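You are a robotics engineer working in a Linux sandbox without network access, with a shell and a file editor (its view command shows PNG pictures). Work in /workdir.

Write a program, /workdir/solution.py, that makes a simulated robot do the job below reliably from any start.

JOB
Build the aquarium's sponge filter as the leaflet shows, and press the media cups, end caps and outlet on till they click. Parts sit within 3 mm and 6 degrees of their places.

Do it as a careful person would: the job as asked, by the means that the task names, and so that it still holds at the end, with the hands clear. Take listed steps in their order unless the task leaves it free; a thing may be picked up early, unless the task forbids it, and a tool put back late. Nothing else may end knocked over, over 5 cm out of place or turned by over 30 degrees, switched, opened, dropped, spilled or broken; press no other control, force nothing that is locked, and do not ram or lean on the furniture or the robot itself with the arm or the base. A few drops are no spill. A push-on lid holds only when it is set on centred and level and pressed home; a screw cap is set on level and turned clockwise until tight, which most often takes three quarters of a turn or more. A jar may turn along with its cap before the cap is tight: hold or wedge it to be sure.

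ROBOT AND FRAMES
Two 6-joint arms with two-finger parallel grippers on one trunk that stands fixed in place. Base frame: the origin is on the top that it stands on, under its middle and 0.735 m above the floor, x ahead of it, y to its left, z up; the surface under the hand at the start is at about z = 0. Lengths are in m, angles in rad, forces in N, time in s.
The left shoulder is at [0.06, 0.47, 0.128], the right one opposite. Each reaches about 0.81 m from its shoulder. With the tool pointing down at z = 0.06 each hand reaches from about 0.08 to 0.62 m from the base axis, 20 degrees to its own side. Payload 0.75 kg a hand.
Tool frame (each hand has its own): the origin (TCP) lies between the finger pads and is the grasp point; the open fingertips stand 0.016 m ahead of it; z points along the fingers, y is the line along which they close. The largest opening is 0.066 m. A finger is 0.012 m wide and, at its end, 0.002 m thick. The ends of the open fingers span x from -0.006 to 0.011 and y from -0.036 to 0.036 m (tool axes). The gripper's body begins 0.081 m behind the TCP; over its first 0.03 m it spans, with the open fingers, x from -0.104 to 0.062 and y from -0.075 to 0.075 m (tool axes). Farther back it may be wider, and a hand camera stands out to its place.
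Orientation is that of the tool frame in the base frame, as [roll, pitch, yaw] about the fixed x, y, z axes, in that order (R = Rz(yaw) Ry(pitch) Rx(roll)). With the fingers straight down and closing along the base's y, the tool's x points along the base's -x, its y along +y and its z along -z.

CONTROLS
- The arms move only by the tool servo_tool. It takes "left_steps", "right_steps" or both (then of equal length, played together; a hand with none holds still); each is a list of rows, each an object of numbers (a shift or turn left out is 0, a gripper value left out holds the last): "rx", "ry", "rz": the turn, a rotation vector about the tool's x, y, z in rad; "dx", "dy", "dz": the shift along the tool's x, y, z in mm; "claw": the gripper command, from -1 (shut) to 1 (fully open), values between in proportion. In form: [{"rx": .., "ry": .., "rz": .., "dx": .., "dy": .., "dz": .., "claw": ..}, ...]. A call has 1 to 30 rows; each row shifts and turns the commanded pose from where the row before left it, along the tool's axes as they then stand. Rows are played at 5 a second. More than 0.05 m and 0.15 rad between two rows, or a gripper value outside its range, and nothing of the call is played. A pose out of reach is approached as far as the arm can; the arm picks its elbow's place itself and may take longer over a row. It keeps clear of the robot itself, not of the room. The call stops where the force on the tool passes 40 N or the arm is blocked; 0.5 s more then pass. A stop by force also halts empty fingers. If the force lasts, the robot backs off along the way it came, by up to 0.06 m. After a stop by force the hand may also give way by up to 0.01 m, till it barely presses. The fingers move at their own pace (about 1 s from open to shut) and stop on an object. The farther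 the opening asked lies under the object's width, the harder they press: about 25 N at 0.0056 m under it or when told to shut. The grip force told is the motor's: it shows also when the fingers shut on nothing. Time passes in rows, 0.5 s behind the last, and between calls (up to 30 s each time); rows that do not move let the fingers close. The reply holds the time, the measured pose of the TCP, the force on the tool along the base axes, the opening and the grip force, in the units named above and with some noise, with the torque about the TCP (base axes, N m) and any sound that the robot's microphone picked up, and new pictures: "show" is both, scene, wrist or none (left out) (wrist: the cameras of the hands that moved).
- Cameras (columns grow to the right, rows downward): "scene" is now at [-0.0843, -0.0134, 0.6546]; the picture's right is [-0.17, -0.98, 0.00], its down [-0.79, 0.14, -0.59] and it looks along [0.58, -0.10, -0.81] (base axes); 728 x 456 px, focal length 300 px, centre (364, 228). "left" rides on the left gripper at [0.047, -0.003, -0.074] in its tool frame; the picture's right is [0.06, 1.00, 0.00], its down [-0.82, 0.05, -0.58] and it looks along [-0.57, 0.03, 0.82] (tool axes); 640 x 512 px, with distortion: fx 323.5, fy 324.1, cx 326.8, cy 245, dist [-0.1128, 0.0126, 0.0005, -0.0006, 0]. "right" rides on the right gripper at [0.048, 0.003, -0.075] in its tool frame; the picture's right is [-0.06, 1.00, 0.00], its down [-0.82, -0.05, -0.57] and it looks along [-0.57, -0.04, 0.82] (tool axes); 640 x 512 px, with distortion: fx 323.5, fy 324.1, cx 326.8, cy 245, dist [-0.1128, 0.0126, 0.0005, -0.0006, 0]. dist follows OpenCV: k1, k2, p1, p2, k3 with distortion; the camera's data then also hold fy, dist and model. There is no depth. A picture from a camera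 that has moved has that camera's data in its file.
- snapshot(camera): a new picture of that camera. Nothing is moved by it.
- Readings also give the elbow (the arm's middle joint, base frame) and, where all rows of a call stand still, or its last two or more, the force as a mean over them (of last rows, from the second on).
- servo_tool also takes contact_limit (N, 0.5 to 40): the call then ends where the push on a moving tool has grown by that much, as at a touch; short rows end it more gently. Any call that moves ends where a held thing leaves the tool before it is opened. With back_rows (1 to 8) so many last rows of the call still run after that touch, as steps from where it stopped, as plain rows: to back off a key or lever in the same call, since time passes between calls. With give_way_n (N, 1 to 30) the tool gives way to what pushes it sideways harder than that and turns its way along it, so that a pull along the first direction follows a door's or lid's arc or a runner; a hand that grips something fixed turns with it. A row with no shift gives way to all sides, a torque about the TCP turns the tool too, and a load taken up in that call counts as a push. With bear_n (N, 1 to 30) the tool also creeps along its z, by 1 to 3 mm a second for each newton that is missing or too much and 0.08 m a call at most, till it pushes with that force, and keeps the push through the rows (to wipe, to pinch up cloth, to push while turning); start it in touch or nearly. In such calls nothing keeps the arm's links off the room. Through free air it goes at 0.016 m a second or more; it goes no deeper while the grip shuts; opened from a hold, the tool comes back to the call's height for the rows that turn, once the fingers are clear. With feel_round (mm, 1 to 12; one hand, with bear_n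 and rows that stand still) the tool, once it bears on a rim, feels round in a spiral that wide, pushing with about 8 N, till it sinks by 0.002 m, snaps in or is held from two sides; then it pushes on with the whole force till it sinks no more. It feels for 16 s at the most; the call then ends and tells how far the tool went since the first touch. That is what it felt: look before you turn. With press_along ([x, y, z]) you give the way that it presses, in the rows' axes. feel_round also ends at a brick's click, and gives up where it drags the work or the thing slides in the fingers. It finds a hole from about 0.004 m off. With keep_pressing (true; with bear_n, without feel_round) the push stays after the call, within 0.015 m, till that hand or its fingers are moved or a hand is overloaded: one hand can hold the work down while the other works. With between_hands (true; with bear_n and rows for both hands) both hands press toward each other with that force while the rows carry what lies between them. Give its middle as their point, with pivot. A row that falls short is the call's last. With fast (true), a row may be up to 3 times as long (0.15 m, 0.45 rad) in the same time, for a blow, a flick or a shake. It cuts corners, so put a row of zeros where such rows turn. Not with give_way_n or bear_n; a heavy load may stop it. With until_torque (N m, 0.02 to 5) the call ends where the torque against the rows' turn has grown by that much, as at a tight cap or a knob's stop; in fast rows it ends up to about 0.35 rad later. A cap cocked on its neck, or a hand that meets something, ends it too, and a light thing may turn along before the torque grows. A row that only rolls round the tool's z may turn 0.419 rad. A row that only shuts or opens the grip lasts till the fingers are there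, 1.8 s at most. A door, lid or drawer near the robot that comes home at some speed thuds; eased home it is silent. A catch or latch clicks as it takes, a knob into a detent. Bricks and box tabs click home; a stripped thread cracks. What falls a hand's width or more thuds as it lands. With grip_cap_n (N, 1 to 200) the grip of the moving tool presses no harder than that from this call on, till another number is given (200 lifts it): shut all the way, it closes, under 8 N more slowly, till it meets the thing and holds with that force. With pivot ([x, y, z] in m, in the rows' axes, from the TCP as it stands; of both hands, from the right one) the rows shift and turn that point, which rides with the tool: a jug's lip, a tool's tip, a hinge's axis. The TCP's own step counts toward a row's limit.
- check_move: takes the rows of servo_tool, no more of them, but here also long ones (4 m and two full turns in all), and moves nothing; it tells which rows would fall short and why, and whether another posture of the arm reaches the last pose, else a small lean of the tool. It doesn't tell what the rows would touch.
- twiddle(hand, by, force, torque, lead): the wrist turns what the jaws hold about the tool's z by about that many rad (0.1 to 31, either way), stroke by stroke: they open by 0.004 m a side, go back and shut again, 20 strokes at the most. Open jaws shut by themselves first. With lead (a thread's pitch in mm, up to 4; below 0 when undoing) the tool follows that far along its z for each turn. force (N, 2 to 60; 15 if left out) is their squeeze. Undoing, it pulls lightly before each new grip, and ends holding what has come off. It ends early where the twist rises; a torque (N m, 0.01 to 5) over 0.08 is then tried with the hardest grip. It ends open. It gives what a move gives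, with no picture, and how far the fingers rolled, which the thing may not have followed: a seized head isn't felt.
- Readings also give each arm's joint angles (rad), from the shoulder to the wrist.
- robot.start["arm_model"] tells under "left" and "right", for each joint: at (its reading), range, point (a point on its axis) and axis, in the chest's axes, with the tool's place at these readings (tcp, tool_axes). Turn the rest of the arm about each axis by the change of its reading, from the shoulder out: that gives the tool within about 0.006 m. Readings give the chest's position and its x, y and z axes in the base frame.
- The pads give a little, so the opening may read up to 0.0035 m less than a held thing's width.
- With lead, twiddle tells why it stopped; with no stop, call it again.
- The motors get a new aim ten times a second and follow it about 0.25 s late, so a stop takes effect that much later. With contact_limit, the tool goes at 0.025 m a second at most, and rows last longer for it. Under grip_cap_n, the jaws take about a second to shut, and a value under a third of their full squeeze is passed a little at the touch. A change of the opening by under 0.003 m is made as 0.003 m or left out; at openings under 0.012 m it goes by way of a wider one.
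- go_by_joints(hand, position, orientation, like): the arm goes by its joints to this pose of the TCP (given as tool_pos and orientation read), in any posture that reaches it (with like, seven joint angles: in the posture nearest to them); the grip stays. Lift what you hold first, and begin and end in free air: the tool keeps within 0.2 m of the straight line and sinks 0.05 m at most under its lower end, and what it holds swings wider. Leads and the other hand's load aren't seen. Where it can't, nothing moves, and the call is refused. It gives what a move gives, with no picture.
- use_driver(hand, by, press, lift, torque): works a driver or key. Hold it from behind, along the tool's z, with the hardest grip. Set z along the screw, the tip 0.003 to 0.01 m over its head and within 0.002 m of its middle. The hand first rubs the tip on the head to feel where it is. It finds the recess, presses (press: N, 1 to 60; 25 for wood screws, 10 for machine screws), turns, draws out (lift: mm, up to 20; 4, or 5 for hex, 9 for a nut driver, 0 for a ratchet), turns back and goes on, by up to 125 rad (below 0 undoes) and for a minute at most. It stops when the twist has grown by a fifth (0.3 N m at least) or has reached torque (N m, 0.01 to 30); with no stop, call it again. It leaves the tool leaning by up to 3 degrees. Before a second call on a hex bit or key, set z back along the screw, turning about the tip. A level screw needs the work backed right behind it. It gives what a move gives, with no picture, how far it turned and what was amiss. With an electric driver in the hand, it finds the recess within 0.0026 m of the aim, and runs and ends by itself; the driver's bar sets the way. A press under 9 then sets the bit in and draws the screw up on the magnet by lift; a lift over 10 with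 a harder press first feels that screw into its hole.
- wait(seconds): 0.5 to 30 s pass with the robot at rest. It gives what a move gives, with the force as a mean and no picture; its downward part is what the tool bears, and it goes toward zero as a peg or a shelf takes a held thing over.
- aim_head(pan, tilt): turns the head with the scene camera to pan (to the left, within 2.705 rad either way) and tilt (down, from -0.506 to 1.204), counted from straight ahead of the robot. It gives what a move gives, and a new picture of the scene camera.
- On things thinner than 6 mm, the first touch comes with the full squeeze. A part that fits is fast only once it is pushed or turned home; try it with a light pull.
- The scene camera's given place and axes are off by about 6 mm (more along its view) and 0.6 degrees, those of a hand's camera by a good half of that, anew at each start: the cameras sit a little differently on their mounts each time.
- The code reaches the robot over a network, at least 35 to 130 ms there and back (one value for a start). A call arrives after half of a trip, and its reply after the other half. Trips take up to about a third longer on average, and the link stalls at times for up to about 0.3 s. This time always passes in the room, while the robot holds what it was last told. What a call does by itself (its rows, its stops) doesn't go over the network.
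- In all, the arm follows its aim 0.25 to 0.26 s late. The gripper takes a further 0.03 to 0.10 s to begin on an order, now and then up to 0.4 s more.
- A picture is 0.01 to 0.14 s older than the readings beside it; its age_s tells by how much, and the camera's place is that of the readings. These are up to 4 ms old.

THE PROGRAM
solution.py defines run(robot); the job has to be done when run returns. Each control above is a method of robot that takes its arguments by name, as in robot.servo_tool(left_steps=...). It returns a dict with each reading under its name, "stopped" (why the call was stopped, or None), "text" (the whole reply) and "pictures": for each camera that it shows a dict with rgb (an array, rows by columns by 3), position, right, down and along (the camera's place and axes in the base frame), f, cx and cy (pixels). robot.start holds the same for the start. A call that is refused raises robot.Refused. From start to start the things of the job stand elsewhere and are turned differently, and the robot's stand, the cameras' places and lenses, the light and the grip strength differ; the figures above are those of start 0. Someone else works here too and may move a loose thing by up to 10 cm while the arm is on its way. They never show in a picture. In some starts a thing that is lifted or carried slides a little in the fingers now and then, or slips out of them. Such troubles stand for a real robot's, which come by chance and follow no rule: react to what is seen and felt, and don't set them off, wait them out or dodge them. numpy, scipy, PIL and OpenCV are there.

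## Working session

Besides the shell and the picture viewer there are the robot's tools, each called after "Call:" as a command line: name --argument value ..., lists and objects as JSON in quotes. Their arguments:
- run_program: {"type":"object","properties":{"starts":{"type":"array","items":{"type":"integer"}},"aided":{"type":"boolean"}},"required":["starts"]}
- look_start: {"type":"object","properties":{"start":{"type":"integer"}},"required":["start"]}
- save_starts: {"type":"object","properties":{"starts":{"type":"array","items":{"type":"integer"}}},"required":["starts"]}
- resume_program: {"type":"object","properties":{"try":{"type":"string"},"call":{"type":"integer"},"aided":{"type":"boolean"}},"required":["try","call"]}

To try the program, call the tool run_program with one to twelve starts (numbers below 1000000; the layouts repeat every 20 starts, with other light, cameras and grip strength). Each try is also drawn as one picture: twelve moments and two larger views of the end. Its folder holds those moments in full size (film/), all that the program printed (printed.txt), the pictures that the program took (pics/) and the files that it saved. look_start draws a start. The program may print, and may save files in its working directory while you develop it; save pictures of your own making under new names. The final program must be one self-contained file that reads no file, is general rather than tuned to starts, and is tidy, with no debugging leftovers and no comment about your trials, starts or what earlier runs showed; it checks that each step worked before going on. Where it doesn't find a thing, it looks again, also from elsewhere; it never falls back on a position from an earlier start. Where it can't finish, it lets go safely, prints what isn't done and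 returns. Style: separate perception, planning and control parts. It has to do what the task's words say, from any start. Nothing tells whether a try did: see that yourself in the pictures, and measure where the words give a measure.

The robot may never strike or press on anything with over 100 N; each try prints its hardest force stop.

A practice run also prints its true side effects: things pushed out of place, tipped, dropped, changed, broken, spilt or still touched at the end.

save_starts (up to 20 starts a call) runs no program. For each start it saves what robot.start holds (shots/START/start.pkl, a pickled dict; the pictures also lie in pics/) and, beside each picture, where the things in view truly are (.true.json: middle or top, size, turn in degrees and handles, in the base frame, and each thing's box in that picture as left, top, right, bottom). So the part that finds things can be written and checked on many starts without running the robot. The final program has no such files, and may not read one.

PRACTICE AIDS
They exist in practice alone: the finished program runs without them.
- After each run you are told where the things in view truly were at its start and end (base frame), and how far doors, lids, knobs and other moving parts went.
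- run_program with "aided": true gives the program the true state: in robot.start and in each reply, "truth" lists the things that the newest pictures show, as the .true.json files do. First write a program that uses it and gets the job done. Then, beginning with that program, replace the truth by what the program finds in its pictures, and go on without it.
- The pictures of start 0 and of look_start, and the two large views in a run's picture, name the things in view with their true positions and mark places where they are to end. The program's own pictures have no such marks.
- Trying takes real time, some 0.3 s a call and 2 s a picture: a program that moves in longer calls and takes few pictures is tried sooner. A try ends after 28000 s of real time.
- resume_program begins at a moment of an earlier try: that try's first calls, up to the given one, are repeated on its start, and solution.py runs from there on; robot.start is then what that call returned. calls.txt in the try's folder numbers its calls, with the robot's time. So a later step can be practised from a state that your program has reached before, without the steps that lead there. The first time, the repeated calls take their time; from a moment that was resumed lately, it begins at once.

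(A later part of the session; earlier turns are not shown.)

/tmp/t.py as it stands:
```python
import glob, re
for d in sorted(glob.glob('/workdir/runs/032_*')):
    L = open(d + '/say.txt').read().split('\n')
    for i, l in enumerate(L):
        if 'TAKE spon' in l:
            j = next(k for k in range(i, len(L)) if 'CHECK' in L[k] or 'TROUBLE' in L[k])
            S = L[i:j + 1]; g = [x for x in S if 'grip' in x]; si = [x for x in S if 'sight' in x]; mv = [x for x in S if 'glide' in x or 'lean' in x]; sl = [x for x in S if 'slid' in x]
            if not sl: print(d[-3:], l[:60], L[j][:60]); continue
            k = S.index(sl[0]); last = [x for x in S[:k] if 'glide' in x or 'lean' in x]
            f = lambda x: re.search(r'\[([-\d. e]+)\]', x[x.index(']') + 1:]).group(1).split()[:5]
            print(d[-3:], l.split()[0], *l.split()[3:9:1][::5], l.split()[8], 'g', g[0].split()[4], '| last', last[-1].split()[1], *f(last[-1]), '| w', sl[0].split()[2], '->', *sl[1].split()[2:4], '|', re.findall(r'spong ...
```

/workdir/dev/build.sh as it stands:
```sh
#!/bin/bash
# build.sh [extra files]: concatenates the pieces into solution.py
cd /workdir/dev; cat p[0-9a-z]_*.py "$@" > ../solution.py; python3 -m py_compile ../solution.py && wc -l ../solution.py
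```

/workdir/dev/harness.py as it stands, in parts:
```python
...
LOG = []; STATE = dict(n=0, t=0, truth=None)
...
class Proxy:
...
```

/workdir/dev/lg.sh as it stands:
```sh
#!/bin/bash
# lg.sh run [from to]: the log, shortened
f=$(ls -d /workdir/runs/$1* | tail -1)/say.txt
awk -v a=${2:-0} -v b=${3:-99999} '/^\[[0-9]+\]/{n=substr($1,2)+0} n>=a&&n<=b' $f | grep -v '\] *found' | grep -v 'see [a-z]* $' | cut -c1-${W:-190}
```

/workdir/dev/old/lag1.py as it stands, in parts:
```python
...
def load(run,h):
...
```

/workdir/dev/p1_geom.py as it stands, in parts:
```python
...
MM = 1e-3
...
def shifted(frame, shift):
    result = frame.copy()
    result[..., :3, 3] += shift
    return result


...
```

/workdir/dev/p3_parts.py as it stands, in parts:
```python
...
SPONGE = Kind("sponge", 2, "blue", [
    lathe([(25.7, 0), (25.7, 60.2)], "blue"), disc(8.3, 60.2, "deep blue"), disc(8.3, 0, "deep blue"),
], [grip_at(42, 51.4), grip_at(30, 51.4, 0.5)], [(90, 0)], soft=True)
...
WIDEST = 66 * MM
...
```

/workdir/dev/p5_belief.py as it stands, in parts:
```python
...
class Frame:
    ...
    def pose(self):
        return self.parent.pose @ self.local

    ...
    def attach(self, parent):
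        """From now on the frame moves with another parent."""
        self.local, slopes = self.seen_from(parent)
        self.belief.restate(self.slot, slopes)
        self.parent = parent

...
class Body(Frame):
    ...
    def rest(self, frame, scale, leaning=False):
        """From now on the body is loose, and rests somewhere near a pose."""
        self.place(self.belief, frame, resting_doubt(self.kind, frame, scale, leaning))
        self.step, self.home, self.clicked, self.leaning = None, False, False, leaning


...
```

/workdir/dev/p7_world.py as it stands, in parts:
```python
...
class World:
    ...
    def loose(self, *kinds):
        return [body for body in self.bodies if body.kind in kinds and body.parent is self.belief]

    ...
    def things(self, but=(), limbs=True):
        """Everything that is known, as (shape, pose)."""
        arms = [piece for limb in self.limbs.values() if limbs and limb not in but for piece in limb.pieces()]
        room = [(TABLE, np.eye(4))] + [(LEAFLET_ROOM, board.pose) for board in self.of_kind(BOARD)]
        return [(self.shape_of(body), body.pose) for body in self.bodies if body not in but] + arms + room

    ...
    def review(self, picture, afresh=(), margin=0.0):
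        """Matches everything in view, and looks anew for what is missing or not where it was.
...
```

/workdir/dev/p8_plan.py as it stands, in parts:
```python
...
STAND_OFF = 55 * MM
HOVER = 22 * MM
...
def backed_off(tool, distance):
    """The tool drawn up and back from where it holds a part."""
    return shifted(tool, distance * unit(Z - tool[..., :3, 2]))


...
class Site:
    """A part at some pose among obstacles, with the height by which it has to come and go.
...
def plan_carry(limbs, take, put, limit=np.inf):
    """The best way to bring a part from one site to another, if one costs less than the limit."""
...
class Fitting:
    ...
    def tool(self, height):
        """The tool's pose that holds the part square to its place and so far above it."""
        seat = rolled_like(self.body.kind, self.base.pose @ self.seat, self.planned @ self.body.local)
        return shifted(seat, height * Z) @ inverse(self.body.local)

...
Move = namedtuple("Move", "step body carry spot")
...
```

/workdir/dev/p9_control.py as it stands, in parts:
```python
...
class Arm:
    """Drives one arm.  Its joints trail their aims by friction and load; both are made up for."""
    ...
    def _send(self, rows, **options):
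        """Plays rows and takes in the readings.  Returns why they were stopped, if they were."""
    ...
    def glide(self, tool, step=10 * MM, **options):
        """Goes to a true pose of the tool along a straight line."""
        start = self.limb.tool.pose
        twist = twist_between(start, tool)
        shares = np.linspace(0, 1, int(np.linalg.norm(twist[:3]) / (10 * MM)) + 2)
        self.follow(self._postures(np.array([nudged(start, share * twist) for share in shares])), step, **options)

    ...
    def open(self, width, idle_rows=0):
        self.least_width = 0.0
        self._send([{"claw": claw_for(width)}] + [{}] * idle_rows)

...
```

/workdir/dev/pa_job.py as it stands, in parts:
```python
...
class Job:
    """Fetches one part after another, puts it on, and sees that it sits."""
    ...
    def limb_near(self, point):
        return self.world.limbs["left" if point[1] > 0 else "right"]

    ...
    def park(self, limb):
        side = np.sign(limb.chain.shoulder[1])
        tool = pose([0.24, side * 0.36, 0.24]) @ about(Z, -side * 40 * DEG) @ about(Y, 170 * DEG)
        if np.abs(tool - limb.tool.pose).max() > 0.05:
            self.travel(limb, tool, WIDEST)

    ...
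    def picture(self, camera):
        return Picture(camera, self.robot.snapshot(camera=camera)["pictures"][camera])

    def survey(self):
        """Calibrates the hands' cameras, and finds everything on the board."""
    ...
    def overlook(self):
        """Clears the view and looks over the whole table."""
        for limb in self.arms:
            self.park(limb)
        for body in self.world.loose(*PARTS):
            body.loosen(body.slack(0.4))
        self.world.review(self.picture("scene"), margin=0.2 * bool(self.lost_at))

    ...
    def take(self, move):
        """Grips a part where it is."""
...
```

```bash
cd /workdir/dev; python3 /tmp/t.py | cut -c1-230; W=200 ./lg.sh 032_start219 205 245
```

```text
202 [215] left 29 29 g 0.0429 | last lean -2.7 1.9 66.5 0.5 -0.4 | w 42.9 -> 48.9 0.0 | ['sponge [274, 177, 34] t90', 'sponge [398, -252, 39] t0'] FAIL
202 [248] right 39 39 g 0.0405 | last lean -2.4 -2. 71.8 0.3 -0.2 | w 40.5 -> 48.9 0.9 | ['sponge [274, 177, 34] t90', 'sponge [335, 44, 176] t7'] 
202 [286] left 59 59 g 0.0432 | last glide -0.8 0.4 60.6 0.1 -0.4 | w 50.5 -> 50.5 4.3 | ['sponge [337, -81, 118] t179', 'sponge [338, 47, 113] t0'] 
203 [183] left 19 19 g 0.0409 | last glide 0.3 -1.8 67. -0.2 0.5 | w 40.6 -> 49.0 0.8 | ['sponge [340, 151, 168] t6', 'sponge [449, -242, 39] t0'] 
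203 [214] right 19 19 g 0.0453 | last glide -1.2 0.9 67.1 -0.3 -0.6 | w 45.0 -> 49.0 0.1 | ['sponge [337, 152, 113] t0', 'sponge [338, 24, 113] t0'] 
208 [196] left 19 19 g 0.0414 | last lean -1.5 0.2 66.7 0.1 0. | w 41.4 -> 48.5 0.1 | ['sponge [339, 48, 113] t0', 'sponge [451, -276, 39] t0'] 
208 [230] right 19 19 g 0.0411 | last lean -1.5 -2.2 69. 0.3 0.1 | w 41.1 -> 49.2 0.1 | ['sponge [339, 48, 113] t0', 'sponge [340, -82, 167] t3'] 
210 [179] left 19 19 g 0.0447 | last glide -0.9 0.1 65.9 -0.2 0.3 | w 43.7 -> 48.9 1.2 | ['sponge [337, 48, 153] t2', 'sponge [462, -346, 39] t0'] 
210 [210] right 19 19 g 0.045 | last glide -0.7 1.3 67.1 -0.3 -0.5 | w 44.5 -> 49.4 0.1 | ['sponge [336, 48, 113] t0', 'sponge [336, -81, 113] t0'] 
211 [190] left 29 29 g 0.0425 | last glide -1.2 -2.4 67.4 0.1 0.8 | w 42.5 -> 48.8 1.0 | ['sponge [336, 51, 178] t1', 'sponge [324, -341, 39] t0'] 
211 [222] right 30 30 g 0.0436 | last glide 0.3 0.8 66.8 -0.2 -0.5 | w 43.8 -> 48.8 0.9 | ['sponge [336, 51, 113] t0', 'sponge [336, -77, 181] t7'] 
213 [217] left 19 19 g 0.0444 | last glide -0.1 -0.7 65.8 -0.2 0.2 | w 44.4 -> 50.2 0.1 | ['sponge [339, 51, 113] t0', 'sponge [454, -344, 39] t0'] 
213 [247] right 19 19 g 0.0397 | last glide -1.2 1.2 65.6 -0.3 -0.5 | w 42.3 -> 49.3 0.0 | ['sponge [339, 51, 113] t0', 'sponge [340, -76, 113] t0'] 
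214 [199] left 29 29 g 0.0435 | last lean -1.7 2.7 67. 0.4 -0.5 | w 43.5 -> 48.7 0.7 | ['sponge [339, 50, 155] t2', 'sponge [387, -338, 39] t0'] 
214 [234] right 29 29 g 0.0417 | last lean -2.1 -2.2 65.2 0.4 0.5 | w 41.7 -> 48.7 0.2 | ['sponge [338, 49, 113] t0', 'sponge [338, -79, 113] t0'] 
215 [189] left 29 29 g 0.0435 | last glide -0.6 1.8 62.7 0. 0.1 | w 49.8 -> 50.9 6.0 | ['sponge [338, 104, 117] t2', 'sponge [339, -301, 39] t0'] 
215 [222] right 29 29 g 0.042 | last glide -1.1 -1.4 63.1 0. 0.1 | w 50.3 -> 50.5 5.9 | ['sponge [339, 102, 113] t0', 'sponge [338, -27, 116] t2'] 
216 [214] left 29 29 g 0.0449 | last lean -1.5 1.4 64.1 0.4 -0.4 | w 42.9 -> 48.7 0.0 | ['sponge [338, 50, 113] t0', 'sponge [439, -312, 39] t0'] 
216 [248] right 20 20 g 0.0438 | last glide -0.6 0.5 63.2 -0.3 -0.2 | w 48.7 -> 50.5 5.4 | ['sponge [338, 50, 113] t0', 'sponge [338, -78, 118] t2'] 
217 [202] left 29 29 g 0.0422 | last lean -2.5 2.8 64.2 0.4 -0.4 | w 42.2 -> 49.1 1.5 | ['sponge [337, 159, 180] t10', 'sponge [426, -264, 39] t0'] FAIL
217 [240] left 29 29 g 0.0514 | last glide -1.8 -0.8 61.8 0.2 0. | w 51.4 -> 51.4 6.5 | ['sponge [338, 153, 114] t1', 'sponge [426, -264, 39] t0'] 
217 [269] right 19 19 g 0.0422 | last lean -1.5 -2.5 68.5 0.2 0.2 | w 42.2 -> 49.3 0.0 | ['sponge [338, 154, 113] t0', 'sponge [318, -75, 39] t180'] FAIL
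217 [299] right 19 19 g 0.0405 | last glide -0.8 1.7 67.3 -0.3 -0.4 | w 40.5 -> 48.5 0.0 | ['sponge [338, 154, 113] t0', 'sponge [338, 25, 113] t180'] 
218 [230] left 19 19 g 0.0459 | last glide 0.3 -0.4 65.5 -0.2 0.2 | w 45.9 -> 48.8 0.0 | ['sponge [338, -1, 113] t0', 'sponge [295, -358, 39] t0'] 
218 [260] right 30 30 g 0.0406 | last glide 1.1 1.9 67.4 -0.4 -0.7 | w 40.3 -> 47.9 0.1 | ['sponge [338, -1, 113] t0', 'sponge [338, -129, 113] t0'] 
219 [204] left 29 29 g 0.0418 | last lean 0.3 0.6 66.8 -0.1 0.1 | w 41.5 -> 48.6 0.1 | ['sponge [338, 0, 113] t0', 'sponge [425, -296, 39] t0'] 
219 [236] right 20 20 g 0.041 | last glide 2.2 2.8 67.5 -0.1 -0.6 | w 41.0 -> 49.0 0.0 | ['sponge [338, 0, 113] t0', 'sponge [546, 49, 25] t90'] FAIL
[211]    grip 51 -> 0.0418 3.7
[213]   see left spon:0.90/348/1.7
[213]   in hand [ 0.6  0.7 -2.1 -0.8 -0.2  0. ]
[217]   see left spon:0.88/347/1.1 cup:0.79/41/0.7 tube:0.91/89/4.1 stra:0.78/26/1.1
[218]   see right spon:0.73/197/3.4 tube:0.87/189/3.1 stra:0.99/132/2.3 cup:0.98/55/0.9 stra:0.97/152/0.9 cup:1.00/37/0.5
[218]    sight 2 [ 3.6  0.4 91.4 -0.7 -0.1  0. ] sd [0.4 0.3 0.3 0.2 0.2 0.2] sponge [341, 0, 203] t1; sponge [425, -296, 39] t0; foot [338, -64, 26] t0
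[219]      glide  [ 1.2  0.9 84.7 -0.3 -0.   0. ] F [7.8, -9.6, 3.2] w 0.0418 3.9
[220]   see left spon:0.87/348/2.2 cup:0.64/32/1.1 tube:0.89/100/3.4 !stra:0.44/14/0.5
[221]   see right spon:0.76/202/2.6 tube:0.87/188/2.8 stra:1.00/133/1.1 stra:0.97/135/0.5 cup:1.00/57/0.4 cup:1.00/37/0.7
[221]    sight 2 [ 0.7  0.2 84.5 -0.3  0.1  0. ] sd [0.4 0.3 0.3 0.2 0.2 0.2] sponge [339, 0, 196] t1; sponge [425, -296, 39] t0; foot [338, -64, 26] t0
[222]      glide  [ 0.8  0.8 78.3 -0.   0.1  0. ] F [3.8, -5.3, 4.5] w 0.0418 3.2
[223]      glide  [ 1.2 -0.9 68.4 -0.3  0.5  0. ] F [0.4, -2.2, 5.4] w 0.0415 2.4
[224]      lean 4 [ 0.3  0.6 66.8 -0.1  0.1  0. ] F [0.9, -0.9, 3.7] w 0.0415 2.7
[224]    slide 41.5
[225]    slid 48.6 0.1 sponge [338, 0, 113] t0; sponge [425, -296, 39] t0
[226]      lean 0 [ 0.7  1.2 68.  -0.1  0.   0. ] F [-4.9, 6.0, -3.0] w 0.0486 0.0
[230] CHECK spon click False home True [-0.1  0.   0.7  0.6  0.4  0. ] sponge [338, 0, 113] t0; sponge [425, -296, 39] t0; foot [338, -64, 26] t0
[230] ROUND open 4 t 580.3 cpu 167 worst h,t [1.1 0.7]
[236]   see right foot:0.83/103/4.3 spon:0.98/306/4.3 !cup:0.30/34/0.6 !stra:0.00/16/0.0
[236] TAKE spon right cost 0.2 slants 20 20 w 51  [ 425. -298.   39.] t0 sponge [338, 0, 113] t0; sponge [425, -296, 39] t0
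[238]   see right foot:0.81/47/5.1
[244]    grip 51 -> 0.041 3.3
```

```bash
cd /workdir/dev; cat > /tmp/sp.py <<'E'
import pickle,sys,glob,numpy as np
np.set_printoptions(precision=1,suppress=True,linewidth=200)
run,a,b=sys.argv[1],int(sys.argv[2]),int(sys.argv[3]); off=int(sys.argv[4]) if len(sys.argv)>4 else 0
L=pickle.load(open(sorted(glob.glob('/workdir/runs/'+run+'*'))[-1]+'/log.pkl','rb'))
for i,(n,k,o) in enumerate(L,1+off):
    if a<=i<=b and n!='snapshot':
        side='left' if 'left_steps' in k else 'right'
        tp=np.array(o[side+'_tool_pos'])*1000
        T=o.get('truth') or []
        sp=[t for t in T if 'sponge' in t['name']]; st=[t for t in T if 'strainer' in t['name']]
        s=min(sp,key=lambda t:np.linalg.norm(np.array(t['centre'])*1000-tp)) if sp else None
        r=min(st,key=lambda t:np.linalg.norm(np.array(t['centre'])*1000-tp)) if st else None
        print(i,side[0],len(k[side+'_steps']),'t%.1f'%o['time_s'],tp,'w',round(o[side+'_width']*1000,1),o[side+'_grip_force'],'F',o[side+'_ft_force'],'| sp',s and np.array(s['centre'])*1000,s and s['tilt'],s and np.array(s['size'])*1000,'| st',r and np.array(r['centre'])*1000,r and r['tilt'])
E
python3 /tmp/sp.py 032_start219 243 275; echo; python3 /tmp/sp.py 032_start219 218 229; echo;  python3 /tmp/sp.py 032_start215 200 213
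```

```text
243 r 1 t620.6 [ 422.4 -295.7   62.7] w 45.7 6.1 F [1.7, 0.5, 3.1] | sp [ 425. -297.   39.] 0 [52. 51. 60.] | st [ 338. -128.  111.] 0
244 r 6 t622.4 [ 422.5 -295.7   62.7] w 41.0 3.3 F [-0.2, -0.5, 3.9] | sp [ 425. -298.   39.] 0 [52. 51. 60.] | st [ 338. -128.  111.] 0
245 r 6 t624.1 [ 421.1 -296.9   92.1] w 41.0 3.9 F [0.5, 0.2, -7.8] | sp [ 424. -299.   68.] 0 [52. 51. 60.] | st [ 338. -128.  111.] 0
247 r 16 t628.3 [ 337.4 -126.   227.8] w 41.0 3.4 F [-5.8, -6.8, -5.0] | sp [ 341. -130.  203.] 1 [52. 51. 60.] | st [ 338. -128.  111.] 0
248 l 23 t633.6 [261.  -28.5 257.1] w 64.6 0.0 F [-1.6, 7.3, -0.7] | sp [ 341. -129.  204.] 1 [52. 51. 60.] | st [338.   1. 111.] 0
251 r 6 t636.5 [ 334.8 -123.3  219.4] w 41.0 3.8 F [7.5, 8.7, 3.9] | sp [ 338. -127.  195.] 0 [52. 51. 60.] | st [ 338. -128.  111.] 0
254 r 4 t638.9 [ 334.4 -122.6  213.9] w 41.0 3.8 F [0.4, 0.7, 4.2] | sp [ 338. -126.  189.] 0 [52. 51. 60.] | st [ 338. -128.  111.] 0
255 r 3 t640.1 [ 334.8 -123.   213.7] w 41.0 3.5 F [3.5, 4.6, 2.0] | sp [ 338. -126.  189.] 1 [52. 51. 60.] | st [ 338. -128.  111.] 0
256 r 3 t641.3 [ 335.4 -124.5  213.5] w 41.0 3.6 F [-2.9, -2.8, -2.7] | sp [ 339. -128.  189.] 1 [52. 51. 60.] | st [ 338. -128.  111.] 0
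257 r 9 t643.6 [ 337.9 -122.6  204.1] w 41.0 3.6 F [2.7, 4.4, 5.9] | sp [ 341. -126.  182.] 5 [52. 51. 60.] | st [ 338. -128.  111.] 0
258 r 7 t646.0 [ 338.2 -123.5  200.8] w 49.0 0.0 F [2.9, 2.2, 3.3] | sp [338.   0. 113.] 0 [52. 51. 60.] | st [ 338. -128.  111.] 0
259 r 5 t647.6 [ 337.8 -123.7  200.7] w 49.0 0.0 F [-2.1, -3.0, -2.4] | sp [338.   0. 113.] 0 [52. 51. 60.] | st [ 338. -128.  111.] 0
260 r 1 t648.5 [ 338.8 -124.   201.4] w 64.0 0.0 F [-0.2, -1.4, -0.8] | sp [338.   0. 113.] 0 [52. 51. 60.] | st [ 338. -128.  111.] 0
261 r 10 t651.1 [ 333.1 -131.6  256.1] w 64.0 0.0 F [0.9, 0.6, -6.1] | sp [338.   0. 113.] 0 [52. 51. 60.] | st [ 338. -128.  111.] 0
264 l 23 t658.0 [237.4 365.8 238.1] w 64.6 0.1 F [5.3, -2.5, 2.9] | sp [338.   0. 113.] 0 [52. 51. 60.] | st [338.   1. 111.] 0
265 r 13 t661.1 [ 236.  -351.5  242.4] w 64.0 0.0 F [4.5, 3.3, 4.5] | sp [338.   0. 113.] 0 [52. 51. 60.] | st [ 338. -128.  111.] 0
267 r 15 t665.9 [ 331.5 -133.2  142.6] w 64.0 0.1 F [0.0, 0.9, 4.7] | sp [338.   0. 113.] 0 [52. 51. 60.] | st [ 338. -128.  111.] 0
269 r 15 t670.7 [ 236.  -352.1  239.5] w 64.0 0.0 F [4.5, 2.8, 3.7] | sp [338.   0. 113.] 0 [52. 51. 60.] | st [ 338. -128.  111.] 0
270 l 18 t674.9 [417.2 115.8 139.2] w 64.6 0.1 F [-8.0, 8.7, -1.2] | sp [338.   0. 113.] 0 [52. 51. 60.] | st [338.   1. 111.] 0
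272 l 9 t678.1 [269.5 137.1 138. ] w 64.6 0.0 F [5.9, -10.1, 1.6] | sp [338.   0. 113.] 0 [52. 51. 60.] | st [338.   1. 111.] 0
274 l 15 t682.6 [261.8 348.9 135.3] w 64.6 0.1 F [6.0, -5.0, 2.9] | sp [338.   0. 113.] 0 [52. 51. 60.] | st [338.   1. 111.] 0

219 l 5 t565.3 [341.8  13.5 212.6] w 41.8 3.9 F [7.8, -9.6, 3.2] | sp [339.   0. 196.] 1 [52. 51. 60.] | st [338.   1. 111.] 0
222 l 4 t567.6 [341.6  13.5 206.2] w 41.8 3.2 F [3.8, -5.3, 4.5] | sp [339.   1. 190.] 0 [52. 51. 60.] | st [338.   1. 111.] 0
223 l 10 t570.2 [341.8  12.1 196.2] w 41.5 2.4 F [0.4, -2.2, 5.4] | sp [339.   0. 182.] 2 [52. 51. 60.] | st [339.   1. 111.] 1
224 l 5 t571.8 [341.   13.2 194.7] w 41.5 2.7 F [0.9, -0.9, 3.7] | sp [338.   0. 182.] 0 [52. 51. 60.] | st [338.   1. 111.] 0
225 l 7 t574.3 [341.   13.2 194.8] w 48.6 0.1 F [-0.9, 0.5, -0.9] | sp [338.   0. 113.] 0 [52. 51. 60.] | st [338.   1. 111.] 0
226 l 5 t575.9 [341.5  13.8 195.9] w 48.6 0.0 F [-4.9, 6.0, -3.0] | sp [338.   0. 113.] 0 [52. 51. 60.] | st [338.   1. 111.] 0
227 l 1 t577.7 [341.5  13.8 195.9] w 64.6 0.1 F [-0.3, 1.2, -0.9] | sp [338.   0. 113.] 0 [52. 51. 60.] | st [338.   1. 111.] 0
228 l 10 t580.3 [342.6  27.9 247.7] w 64.6 0.1 F [1.8, -2.4, -5.3] | sp [338.   0. 113.] 0 [52. 51. 60.] | st [338.   1. 111.] 0

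200 l 28 t530.6 [326.8 105.9 222.5] w 43.5 2.7 F [2.1, -1.0, 5.1] | sp [334. 103. 203.] 1 [52. 51. 60.] | st [339. 103. 111.] 0
201 r 26 t536.7 [355.4  56.2 216.5] w 65.9 0.0 F [-8.7, -13.4, -3.4] | sp [333. 103. 202.] 1 [52. 51. 60.] | st [339. 103. 111.] 0
204 l 6 t539.6 [327.7 106.9 210. ] w 43.5 2.6 F [-1.2, 1.2, 2.5] | sp [335. 104. 191.] 1 [52. 51. 60.] | st [339. 103. 111.] 0
205 l 4 t541.1 [328.9 107.3 209.8] w 43.5 3.2 F [-5.1, 8.6, -4.6] | sp [336. 105. 190.] 2 [52. 51. 60.] | st [339. 103. 111.] 0
206 l 4 t542.5 [330.6 107.  211.8] w 43.5 2.7 F [-1.1, 0.6, -5.9] | sp [338. 104. 193.] 1 [52. 51. 60.] | st [339. 103. 111.] 0
209 l 4 t545.0 [330.1 107.1 207. ] w 43.5 2.5 F [5.1, -11.4, 2.2] | sp [338. 104. 188.] 1 [52. 51. 60.] | st [339. 103. 111.] 0
210 l 9 t548.4 [330.8 108.1 192.9] w 49.8 6.9 F [0.5, -3.9, 3.6] | sp [338. 105. 177.] 2 [52. 51. 60.] | st [339. 104. 111.] 2
211 l 18 t552.6 [330.3 106.3 132.1] w 50.9 6.0 F [-0.6, -1.4, 4.5] | sp [338. 104. 117.] 2 [52. 51. 60.] | st [339. 104. 111.] 2
212 l 5 t554.3 [330.  106.4 131.6] w 50.9 5.9 F [1.5, -4.9, -0.2] | sp [338. 104. 117.] 2 [52. 51. 60.] | st [338. 104. 111.] 2
213 l 1 t555.3 [331.6 107.3 132.2] w 63.8 0.1 F [3.2, -5.6, 2.1] | sp [339. 102. 113.] 0 [52. 51. 60.] | st [339. 103. 111.] 0
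```

```bash
cd /workdir; ls runs | grep '^021'; for d in runs/021_*; do echo $d; grep -A14 "TAKE spon" $d/say.txt | grep -v "see " | cut -c1-170 | head -14; done | head -70
```

```text
021_start52
021_start53
021_start54
021_start55
021_start56
021_start57
021_start58
021_start59
021_start60
021_start62
021_start64
021_start67
runs/021_start52
[204] TAKE spon left cost 0.3 slants 20 19 w 51  [445. 313.  40.] t0 sponge [436, 313, 39] t0; sponge [385, -327, 39] t0
[214]    << servo_tool stopped in row 6 (left hand): the held thing left the tool; the commanded pose is now the measured one []
[214]    grip 51 -> 0.0424 1.9
[216] TROUBLE the sponge is not seen in the hand
[216] RECOVER sponge [440, 314, 39] t0; sponge [385, -327, 39] t0
[220]      glide  [ 1.7 -1.4 13.5 -0.8  0.4  0. ] F [2.4, -0.2, 4.5] w 0.0441 0.0
[221]      glide  [ 0.4 -0.9  0.3 -0.4  0.3  0. ] F [-4.4, 1.6, 3.4] w 0.0442 0.1
[222]      lean 0 [ 0.  -0.6  0.6 -0.3  0.2  0. ] F [0.6, 0.6, -3.3] w 0.0441 0.0
[224] ROUND open 5 t 586.8 cpu 162
[228] TAKE spon left cost 0.3 slants 19 19 w 51  [441. 320.  39.] t0 sponge [441, 314, 39] t0; sponge [385, -327, 39] t0
[236]    << servo_tool stopped in row 3 (left hand): the held thing left the tool; the commanded pose is now the measured one []
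[236]    grip 51 -> 0.0438 2.9
[238]   in hand [-1.2 -0.2 -0.9  0.4 -0.6  0.7]
[243]      glide  [ 0.  -0.6 85.5 -0.4 -0.   0. ] F [3.8, -5.6, 5.0] w 0.0438 2.1
runs/021_start53
[220] TAKE spon left cost 0.2 slants 20 19 w 51  [469. 219.  39.] t0 sponge [470, 216, 39] t0; sponge [454, -344, 39] t0
[229]    grip 51 -> 0.0455 2.2
[231]   in hand [-1.4 -0.1 -1.6 -0.6 -0.7 -1.9]
[235]    sight 2 [-2.9 -1.9 92.6  0.2 -0.2  0. ] sd [0.4 0.3 0.3 0.1 0.2 0.5] sponge [335, 53, 204] t1; sponge [454, -344, 39] t0; foot [336, -10, 26] t0
[236]      glide  [-1.5 -1.5 81.5  0.  -0.1  0. ] F [7.4, -13.0, 4.0] w 0.0455 2.3
[237]      glide  [-0.9 -0.6 82.2 -0.   0.   0. ] F [7.9, -12.9, 4.4] w 0.0455 1.3
[239]    sight 2 [-0.5 -0.5 82.1 -0.2 -0.1  0. ] sd [0.3 0.3 0.3 0.1 0.2 0.4] sponge [337, 54, 194] t1; sponge [454, -344, 39] t0; foot [336, -10, 26] t0
[240]      glide  [-0.6  0.1 75.6 -0.  -0.1  0. ] F [4.8, -9.3, 4.2] w 0.0455 1.3
--
[263] TAKE spon right cost 0.3 slants 20 19 w 51  [ 455. -343.   39.] t0 sponge [336, 55, 113] t0; sponge [454, -344, 39] t0
[271]    << servo_tool stopped in row 4 (right hand): the held thing left the tool; the commanded pose is now the measured one []
[271]    grip 51 -> 0.0445 0.5
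[273]   in hand [-2.4  0.1 -1.6  0.7 -0.4  2. ]
[277]    sight 2 [-1.6 -1.1 99.9 -0.7  0.2  0. ] sd [0.4 0.3 0.3 0.1 0.2 0.5] sponge [336, 55, 113] t0; sponge [335, -74, 211] t1; foot [336, -10, 26] t0
runs/021_start54
[210] TAKE spon left cost 0.2 slants 29 29 w 51  [428. 334.  39.] t0 sponge [422, 334, 39] t0; sponge [387, -338, 39] t0
[219]    << servo_tool stopped in row 6 (left hand): the held thing left the tool; the commanded pose is now the measured one []
[219]    grip 51 -> 0.0444 0.1
[221] TROUBLE the sponge is not seen in the hand
[221] RECOVER sponge [427, 335, 39] t0; sponge [387, -338, 39] t0
[225]      glide  [ 1.2 -1.  13.8 -0.7  0.5  0. ] F [1.2, -0.5, 3.7] w 0.0448 0.0
[226]      glide  [ 0.2 -0.4  0.7 -0.3  0.1  0. ] F [-2.2, 1.3, 2.3] w 0.0448 0.1
[227]      lean 0 [ 0.2 -0.4  0.8 -0.3  0.1  0. ] F [-1.6, 2.5, -3.7] w 0.0448 0.1
[229] ROUND open 5 t 595.0 cpu 167
[231]    refute scene sponge True 946 misfit 0.98 share -0.96 [289. 223.  40.] sponge [427, 335, 39] t0; sponge [387, -338, 39] t0
--
[233] TAKE spon left cost 0.3 slants 19 19 w 51  [433. 335.  39.] t0 sponge [427, 335, 39] t0; sponge [387, -338, 39] t0
[242]    << servo_tool stopped in row 3 (left hand): the held thing left the tool; the commanded pose is now the measured one []
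[242]    grip 51 -> 0.044 0.0
runs/021_start55
[183] TAKE spon left cost 0.2 slants 30 29 w 51  [373. 385.  39.] t0 sponge [368, 387, 39] t0; sponge [339, -301, 39] t0
[191]    << servo_tool stopped in row 2 (left hand): the held thing left the tool; the commanded pose is now the measured one []
[191]    grip 51 -> 0.0434 3.1
[193]   in hand [ 1.3 -0.1 -1.7  0.1  0.1  0. ]
[198]    sight 2 [-4.8  0.5 96.5 -0.3  0.   0. ] sd [0.4 0.4 0.4 0.2 0.2 0.2] sponge [334, 100, 208] t0; sponge [339, -301, 39] t0; foot [337, 34, 26] t0
[199]      glide  [-3.9 -0.3 83.6 -0.4 -0.   0. ] F [0.6, -1.3, 4.6] w 0.0432 2.9
[200]      glide  [-1.7  1.1 81.3 -0.  -0.4  0. ] F [-6.2, 8.3, -3.6] w 0.0432 3.0
[201]      glide  [-0.5  1.  82.6 -0.2 -0.2  0. ] F [-3.2, 4.2, -3.6] w 0.0432 2.6
--
[265] TAKE spon left cost 0.3 slants 20 19 w 51  [251. 131.  39.] t0 sponge [246, 134, 39] t0; sponge [339, -301, 39] t0
[275]    << servo_tool stopped in row 5 (left hand): the held thing left the tool; the commanded pose is now the measured one []
[275]    grip 51 -> 0.0428 2.7
[277]   in hand [-0.2 -0.2 -0.9  0.4 -0.2  1. ]
[281]    sight 2 [ 1.1 -1.8 97.9 -0.1  0.3  0. ] sd [0.4 0.3 0.3 0.1 0.2 0.4] sponge [339, 96, 210] t1; sponge [339, -301, 39] t0; foot [337, 34, 26] t0
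runs/021_start56
[202] TAKE spon left cost 0.2 slants 30 29 w 51  [386. 325.  39.] t0 sponge [393, 323, 39] t0; sponge [439, -312, 39] t0
[210]    grip 51 -> 0.0452 2.4
[212]   in hand [ 0.4  0.3 -2.4  0.9 -0.2 -2.2]
[217]    sight 2 [-2.2  0.6 90.9 -0.4 -0.7  0. ] sd [0.4 0.3 0.3 0.2 0.2 0.3] sponge [336, 49, 203] t1; sponge [439, -312, 39] t0; foot [337, -15, 26] t0
[218]      glide  [-0.8  0.9 83.2 -0.  -0.2  0. ] F [0.3, -1.2, 4.6] w 0.0452 1.7
[220]    sight 2 [-1.8  1.2 82.9 -0.  -0.2  0. ] sd [0.4 0.3 0.3 0.2 0.2 0.2] sponge [336, 50, 195] t0; sponge [439, -312, 39] t0; foot [337, -15, 26] t0
[221]      glide  [-1.6 -0.5 75.1  0.3  0.   0. ] F [1.2, -2.0, 4.2] w 0.0452 1.8
[222]      glide  [-0.4 -0.7 65.4 -0.2  0.3  0. ] F [2.5, -4.0, 5.3] w 0.0452 2.3
--
```

```bash
cd /workdir/dev; cat > exp1.py <<'E'


def run(robot):
    proxy = Proxy(robot); STATE['last'] = robot.start
    os.environ['NOOV'] = '1'
    j = Job(proxy); j.survey(); j.overlook()
    w = j.world
    def tz(b): 
        s = min([t for t in STATE['truth'] if 'sponge' in t['name']], key=lambda t: np.linalg.norm(np.array(t['centre'])[:2] - b.pose[:2, 3]))
        return np.round(np.array(s['centre']) * 1000).astype(int).tolist(), s['tilt']
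    for body in w.loose(SPONGE):
        limb = j.limb_near(body.pose[:3, 3]); arm = j.arms[limb]
        for cap in (1, 1.5, 2, 2.5, 3, 4):
            try:
                Arm.SOFT_GRIP = cap
                obstacles = w.things([body], limbs=False)
                site = Site(SPONGE, body.pose, obstacles, HOVER)
                carry = plan_carry([limb], site, site, np.inf)
                m = Move(None, body, carry, None)
                j.take(m); o = STATE['last']; s = limb.side
                out = ['cap %.1f %s' % (cap, s), 'first', LOG[-2][2][s + '_width'], LOG[-2][2][s + '_grip_force'], 'then', o[s + '_width'], o[s + '_grip_force']]
                t0 = limb.tool.pose
                arm.glide(shifted(t0, 80 * MM * Z), 30 * MM); o = STATE['last']; out += ['up', o[s + '_width'], o[s + '_grip_force'], tz(body)]
                arm.glide(shifted(t0, 80 * MM * Z + 40 * MM * X), 30 * MM); arm.glide(shifted(t0, 80 * MM * Z), 30 * MM); arm._send([{}] * 25); o = STATE['last']; out += ['later', o[s + '_width'], o[s + '_grip_force'], tz(body)]
                arm.glide(t0, 8 * MM)
            except Stuck as e:
                out = ['cap', cap, str(e)]
            builtins.print(*out)
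            body.attach(w.belief); arm.open(WIDEST); arm.glide(backed_off(limb.tool.pose, STAND_OFF)); body.rest(body.pose, 2)
            w.review(j.picture(limb.side))
        j.park(limb)
E
grep -n "def plan_carry" -A22 p8_plan.py; grep -n "class Site" -A14 p8_plan.py; ./build.sh harness.py exp1.py
```

```text
138:def plan_carry(limbs, take, put, limit=np.inf):
139-    """The best way to bring a part from one site to another, if one costs less than the limit."""
140-    holds, best = holds_of(take.kind), NO_CARRY
141-    options = [(hold.cost + take.least(limb)[index] + put.least(limb)[index], index, limb)
142-               for limb in limbs for index, hold in enumerate(holds)]
143-    for least, index, limb in sorted(options, key=lambda option: option[0]):
144-        if least >= limit:
145-            break
146-        taking, start = take.best(limb, index)
147-        if least - take.least(limb)[index] + taking < limit:
148-            putting, end = put.best(limb, index)
149-            if holds[index].cost + taking + putting < limit:
150-                limit = holds[index].cost + taking + putting
151-                best = Carry(limit, limb, holds[index].width, start, end)
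152-    return best
153-
154-
155-def viewpoints(limb, target, slant, obstacles, screens, across):
156-    """Tool poses, the best first, from which the hand's camera sees round a point.
157-
158-    It looks about `slant` from straight down, and rather not along the direction `across`.
159-    """
160-    heading, pitch, distance = (a.ravel() for a in np.meshgrid(
106:class Site:
107-    """A part at some pose among obstacles, with the height by which it has to come and go.
108-
109-    Tool poses like the `shunned` ones, which have failed before, cost extra.
110-    """
111-
112-    def __init__(self, kind, frame, obstacles, rise=HOVER, shunned=()):
113-        self.kind, self.frame, self.rise = kind, squared(kind, frame), rise
114-        self.obstacles, self.shunned = obstacles, shunned
115-        self.least, self.best = cache(self._least), cache(self._best)
116-
117-    def _least(self, limb):
118-        """For each hold, a cost that it cannot fall below."""
119-        return awkwardness(limb, self.frame @ np.array([hold.tools for hold in holds_of(self.kind)])).min(1)
120-
2324 ../solution.py
```

Call:
run_program --starts '[219,217,202,213]' --aided true

```text
start 219: the program ran to its end; ended at 414 s after 198 calls; force stops 0; side effects: none; picture: runs/033_start219/film.png
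truly, at the start (base frame, m): strainer middle [0.489, -0.061, 0.052], turned -48.0 degrees; filter sponge middle [0.306, 0.175, 0.039], turned 81.0 degrees; strainer middle [0.469, -0.12, 0.052], turned 151.0 degrees; filter sponge middle [0.425, -0.296, 0.039], turned 123.0 degrees; lift tube middle [0.469, 0.005, 0.089], turned -90.0 degrees; media cup middle [0.485, 0.15, 0.032], turned -81.0 degrees; end cap middle [0.366, 0.259, 0.018], turned -172.0 degrees; media cup middle [0.292, -0.287, 0.032], turned 80.0 degrees; end cap middle [0.319, -0.416, 0.018], turned -80.0 degrees; outlet middle [0.421, -0.101, 0.021], turned 96.0 degrees; weighted filter foot middle [0.34, -0.065, 0.026], turned -90.0 degrees; work board middle [0.362, -0.065, 0.012], turned -90.0 degrees; leaflet middle [0.656, -0.077, 0.133], turned -93.0 degrees
truly, at the end (base frame, m): strainer middle [0.489, -0.061, 0.052], turned -48.0 degrees; filter sponge middle [0.306, 0.174, 0.039], turned 77.0 degrees; strainer middle [0.469, -0.12, 0.052], turned 151.0 degrees; filter sponge middle [0.423, -0.296, 0.039], turned 119.0 degrees; lift tube middle [0.469, 0.005, 0.089], turned -90.0 degrees; media cup middle [0.485, 0.15, 0.032], turned -80.0 degrees; end cap middle [0.366, 0.259, 0.018], turned -172.0 degrees; media cup middle [0.292, -0.287, 0.032], turned 80.0 degrees; end cap middle [0.319, -0.416, 0.018], turned -79.0 degrees; outlet middle [0.421, -0.101, 0.021], turned 96.0 degrees; weighted filter foot middle [0.339, -0.065, 0.026], turned -90.0 degrees; work board middle [0.362, -0.065, 0.012], turned -90.0 degrees
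cap 1.0 left first 0.0454 2.3 then 0.0454 1.8 up 0.0454 2.2 ([306, 175, 119], 0) later 0.0454 1.0 ([307, 174, 120], 0)
cap 1.5 left first 0.0484 6.5 then 0.0458 1.4 up 0.0458 1.2 ([305, 175, 118], 0) later 0.0458 1.5 ([306, 176, 120], 0)
cap 2.0 left first 0.0466 9.1 then 0.0425 3.1 up 0.0424 2.9 ([306, 177, 117], 0) later 0.0424 3.1 ([306, 177, 120], 0)
cap 2.5 left first 0.048 5.3 then 0.0409 3.6 up 0.0409 3.6 ([301, 176, 119], 0) later 0.0409 4.1 ([305, 175, 122], 0)
cap 3.0 left first 0.0466 8.7 then 0.0396 0.6 up 0.0404 4.7 ([308, 175, 121], 0) later 0.0404 4.9 ([306, 174, 118], 0)
cap 4.0 left first 0.0484 2.3 then 0.045 2.0 up 0.0449 1.6 ([308, 174, 120], 0) later 0.0449 1.5 ([306, 172, 119], 0)
cap 1.0 right first 0.0467 3.7 then 0.0388 12.0 up 0.0404 4.3 ([424, -297, 118], 0) later 0.0416 3.5 ([425, -294, 117], 0)
cap 1.5 right first 0.049 0.9 then 0.045 2.2 up 0.045 1.7 ([425, -297, 115], 0) later 0.045 2.4 ([426, -299, 119], 0)
cap 2.0 right first 0.0487 7.2 then 0.0467 1.5 up 0.0467 1.2 ([425, -297, 117], 0) later 0.0467 1.7 ([423, -298, 119], 0)
cap 2.5 right first 0.0478 7.4 then 0.0408 10.3 up 0.041 4.2 ([423, -296, 117], 0) later 0.041 4.3 ([425, -296, 120], 0)
cap 3.0 right first 0.0474 2.9 then 0.0404 1.8 up 0.041 4.1 ([424, -297, 117], 0) later 0.041 3.0 ([424, -300, 118], 0)
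cap 4.0 right first 0.0466 6.5 then 0.0403 4.6 up 0.0403 4.5 ([421, -298, 116], 0) later 0.0403 4.6 ([424, -296, 119], 0)

start 217: the program ran to its end; ended at 278 s after 136 calls; force stops 0; side effects: none; picture: runs/033_start217/film.png
truly, at the start (base frame, m): strainer middle [0.491, 0.096, 0.052], turned -67.0 degrees; filter sponge middle [0.398, 0.419, 0.039], turned -96.0 degrees; strainer middle [0.299, -0.11, 0.052], turned -149.0 degrees; filter sponge middle [0.426, -0.264, 0.039], turned 157.0 degrees; lift tube middle [0.469, 0.155, 0.089], turned -90.0 degrees; media cup middle [0.282, 0.3, 0.032], turned 32.0 degrees; end cap middle [0.496, 0.358, 0.018], turned -130.0 degrees; media cup middle [0.446, -0.012, 0.032], turned -41.0 degrees; end cap middle [0.309, -0.219, 0.018], turned -147.0 degrees; outlet middle [0.472, -0.114, 0.021], turned 32.0 degrees; weighted filter foot middle [0.34, 0.085, 0.026], turned -90.0 degrees; work board middle [0.362, 0.085, 0.012], turned -90.0 degrees; leaflet middle [0.655, 0.044, 0.133], turned -87.0 degrees
truly, at the end (base frame, m): strainer middle [0.491, 0.096, 0.052], turned -67.0 degrees; filter sponge middle [0.397, 0.422, 0.039], turned -95.0 degrees; strainer middle [0.299, -0.11, 0.052], turned -149.0 degrees; filter sponge middle [0.372, -0.298, 0.039], turned 156.0 degrees; lift tube middle [0.469, 0.155, 0.089], turned -90.0 degrees; media cup middle [0.282, 0.3, 0.032], turned 32.0 degrees; end cap middle [0.496, 0.358, 0.018], turned -130.0 degrees; media cup middle [0.446, -0.012, 0.032], turned -41.0 degrees; end cap middle [0.309, -0.219, 0.018], turned -147.0 degrees; outlet middle [0.472, -0.114, 0.021], turned 32.0 degrees; weighted filter foot middle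 [0.339, 0.085, 0.026], turned -90.0 degrees; work board middle [0.362, 0.085, 0.012], turned -90.0 degrees
cap 1 the sponge is not where it was
cap 1.5 the sponge is not where it was
cap 2 the sponge is not where it was
cap 2.5 the sponge is not where it was
cap 3 the sponge is not where it was
cap 4 the sponge is not where it was
cap 1.0 left first 0.0475 1.4 then 0.0475 1.4 up 0.0475 1.4 ([397, 420, 118], 0) later 0.0475 1.4 ([398, 420, 120], 0)
cap 1.5 left first 0.0466 3.4 then 0.0462 1.8 up 0.046 1.5 ([398, 419, 119], 0) later 0.0462 1.8 ([397, 420, 119], 0)
cap 2.0 left first 0.0454 2.3 then 0.0424 3.9 up 0.0422 3.6 ([397, 418, 119], 0) later 0.0422 2.8 ([398, 419, 119], 0)
cap 2.5 left first 0.0479 3.9 then 0.0428 3.2 up 0.0428 2.7 ([397, 419, 119], 0) later 0.0428 2.9 ([396, 420, 119], 0)
cap 3.0 left first 0.0473 3.3 then 0.0428 3.4 up 0.0428 3.0 ([396, 421, 118], 0) later 0.0428 3.1 ([397, 422, 119], 0)
cap 4.0 left first 0.0475 4.1 then 0.0416 3.8 up 0.0416 4.1 ([396, 422, 119], 0) later 0.0416 3.8 ([397, 423, 119], 0)

start 202: the program ran to its end; ended at 436 s after 197 calls; force stops 0; side effects: none; picture: runs/033_start202/film.png
truly, at the start (base frame, m): strainer middle [0.484, 0.12, 0.052], turned -166.0 degrees; filter sponge middle [0.36, 0.354, 0.039], turned -90.0 degrees; strainer middle [0.419, -0.113, 0.035], turned -39.0 degrees; filter sponge middle [0.398, -0.252, 0.039], turned -109.0 degrees; lift tube middle [0.469, 0.055, 0.089], turned -90.0 degrees; media cup middle [0.486, 0.19, 0.032], turned 39.0 degrees; end cap middle [0.323, 0.28, 0.018], turned -18.0 degrees; media cup middle [0.278, -0.239, 0.032], turned -164.0 degrees; end cap middle [0.461, -0.328, 0.018], turned 75.0 degrees; outlet middle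 [0.414, -0.082, 0.021], turned 94.0 degrees; weighted filter foot middle [0.339, -0.015, 0.026], turned -90.0 degrees; work board middle [0.362, -0.015, 0.012], turned -90.0 degrees; leaflet middle [0.654, 0.049, 0.133], turned -89.0 degrees
truly, at the end (base frame, m): strainer middle [0.484, 0.12, 0.052], turned -166.0 degrees; filter sponge middle [0.356, 0.354, 0.039], turned -97.0 degrees; strainer middle [0.419, -0.114, 0.034], turned -38.0 degrees; filter sponge middle [0.399, -0.25, 0.039], turned -105.0 degrees; lift tube middle [0.469, 0.055, 0.089], turned -90.0 degrees; media cup middle [0.486, 0.19, 0.032], turned 39.0 degrees; end cap middle [0.323, 0.28, 0.018], turned -18.0 degrees; media cup middle [0.278, -0.239, 0.032], turned -164.0 degrees; end cap middle [0.461, -0.328, 0.018], turned 75.0 degrees; outlet middle [0.414, -0.082, 0.021], turned 94.0 degrees; weighted filter foot middle [0.339, -0.015, 0.026], turned -90.0 degrees; work board middle [0.362, -0.015, 0.012], turned -90.0 degrees
cap 1.0 left first 0.0489 2.5 then 0.0486 0.4 up 0.0486 1.0 ([360, 353, 118], 0) later 0.0486 0.8 ([359, 354, 119], 0)
cap 1.5 left first 0.0486 8.0 then 0.0467 1.4 up 0.0464 1.0 ([358, 352, 120], 0) later 0.0467 1.5 ([359, 354, 121], 0)
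cap 2.0 left first 0.0446 6.0 then 0.0427 3.1 up 0.0427 3.0 ([359, 352, 121], 0) later 0.0427 3.3 ([359, 351, 119], 0)
cap 2.5 left first 0.047 5.5 then 0.0456 1.9 up 0.0451 1.4 ([358, 354, 116], 2) later 0.0451 1.3 ([358, 353, 116], 2)
cap 3.0 left first 0.0481 1.3 then 0.0446 2.4 up 0.0443 1.5 ([357, 354, 119], 0) later 0.0443 2.4 ([357, 355, 120], 0)
cap 4.0 left first 0.0462 6.4 then 0.0405 4.0 up 0.0405 3.9 ([357, 353, 119], 0) later 0.0405 4.2 ([356, 353, 118], 0)
cap 1.0 right first 0.0448 10.5 then 0.0418 3.7 up 0.0421 3.4 ([396, -253, 114], 1) later 0.0421 3.6 ([397, -250, 117], 0)
cap 1.5 right first 0.0481 6.0 then 0.0464 1.7 up 0.0464 1.3 ([397, -250, 117], 0) later 0.0464 0.8 ([397, -251, 117], 0)
cap 2.0 right first 0.0489 0.9 then 0.0432 2.2 up 0.0432 2.6 ([397, -253, 116], 0) later 0.0432 2.2 ([398, -252, 119], 0)
cap 2.5 right first 0.0456 0.7 then 0.0454 1.1 up 0.0454 1.2 ([395, -252, 118], 0) later 0.0454 1.8 ([398, -251, 119], 0)
cap 3.0 right first 0.0454 3.1 then 0.041 3.2 up 0.041 3.4 ([398, -249, 116], 0) later 0.041 3.5 ([397, -249, 118], 0)
cap 4.0 right first 0.0467 8.6 then 0.0429 2.6 up 0.0429 2.4 ([398, -251, 116], 0) later 0.0429 2.5 ([399, -250, 119], 0)

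start 213: the program ran to its end; ended at 425 s after 198 calls; force stops 0; side effects: none; picture: runs/033_start213/film.png
truly, at the start (base frame, m): strainer middle [0.504, 0.097, 0.052], turned -173.0 degrees; filter sponge middle [0.47, 0.216, 0.039], turned 33.0 degrees; strainer middle [0.489, -0.219, 0.02], turned -147.0 degrees; filter sponge middle [0.454, -0.344, 0.039], turned -19.0 degrees; lift tube middle [0.469, 0.055, 0.089], turned -90.0 degrees; media cup middle [0.279, 0.16, 0.032], turned -90.0 degrees; end cap middle [0.334, 0.345, 0.018], turned -140.0 degrees; media cup middle [0.469, -0.092, 0.032], turned 154.0 degrees; end cap middle [0.353, -0.322, 0.018], turned -145.0 degrees; outlet middle [0.507, -0.157, 0.021], turned -90.0 degrees; weighted filter foot middle [0.34, -0.015, 0.026], turned -90.0 degrees; work board middle [0.362, -0.015, 0.012], turned -90.0 degrees; leaflet middle [0.656, -0.014, 0.133], turned -89.0 degrees
truly, at the end (base frame, m): strainer middle [0.504, 0.097, 0.052], turned -173.0 degrees; filter sponge middle [0.473, 0.218, 0.039], turned 36.0 degrees; strainer middle [0.489, -0.219, 0.02], turned -147.0 degrees; filter sponge middle [0.454, -0.344, 0.039], turned -8.0 degrees; lift tube middle [0.469, 0.055, 0.089], turned -90.0 degrees; media cup middle [0.279, 0.16, 0.032], turned -90.0 degrees; end cap middle [0.334, 0.345, 0.018], turned -140.0 degrees; media cup middle [0.469, -0.092, 0.032], turned 154.0 degrees; end cap middle [0.353, -0.322, 0.018], turned -145.0 degrees; outlet middle [0.507, -0.157, 0.021], turned -90.0 degrees; weighted filter foot middle [0.34, -0.015, 0.026], turned -90.0 degrees; work board middle [0.362, -0.015, 0.012], turned -90.0 degrees
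cap 1.0 right first 0.0487 1.1 then 0.0458 2.0 up 0.0458 1.0 ([452, -344, 121], 0) later 0.0458 0.9 ([455, -347, 121], 0)
cap 1.5 right first 0.0487 9.0 then 0.0487 1.9 up 0.0487 2.2 ([454, -344, 119], 0) later 0.0487 1.2 ([452, -344, 120], 0)
cap 2.0 right first 0.0481 10.2 then 0.0412 2.5 up 0.0415 3.1 ([450, -342, 120], 0) later 0.0415 3.4 ([453, -342, 121], 1)
cap 2.5 right first 0.0455 10.4 then 0.04 4.3 up 0.04 4.7 ([453, -344, 119], 0) later 0.04 4.2 ([454, -344, 122], 0)
cap 3.0 right first 0.0481 8.8 then 0.0415 3.4 up 0.0415 2.7 ([451, -342, 121], 0) later 0.0415 3.4 ([451, -344, 121], 0)
cap 4.0 right first 0.0484 2.4 then 0.0458 1.8 up 0.0458 1.8 ([451, -345, 118], 0) later 0.0458 1.6 ([452, -344, 120], 0)
cap 1.0 left first 0.0481 3.5 then 0.0473 1.0 up 0.0473 1.1 ([469, 215, 119], 0) later 0.0473 1.1 ([470, 218, 118], 0)
cap 1.5 left first 0.0499 11.2 then 0.0461 1.0 up 0.0461 1.2 ([469, 216, 119], 0) later 0.0461 1.6 ([468, 215, 120], 0)
cap 2.0 left first 0.0467 3.8 then 0.0461 2.0 up 0.0461 1.9 ([469, 217, 118], 0) later 0.0461 1.9 ([468, 214, 122], 0)
cap 2.5 left first 0.0484 6.1 then 0.042 1.5 up 0.0426 2.5 ([467, 217, 118], 0) later 0.0426 4.1 ([467, 217, 120], 0)
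cap 3.0 left first 0.0467 6.3 then 0.0452 2.5 up 0.0452 2.1 ([470, 216, 120], 0) later 0.0452 1.7 ([470, 218, 120], 0)
cap 4.0 left first 0.0461 6.2 then 0.0412 3.6 up 0.0412 3.6 ([470, 219, 120], 0) later 0.0412 3.8 ([470, 220, 121], 0)
```

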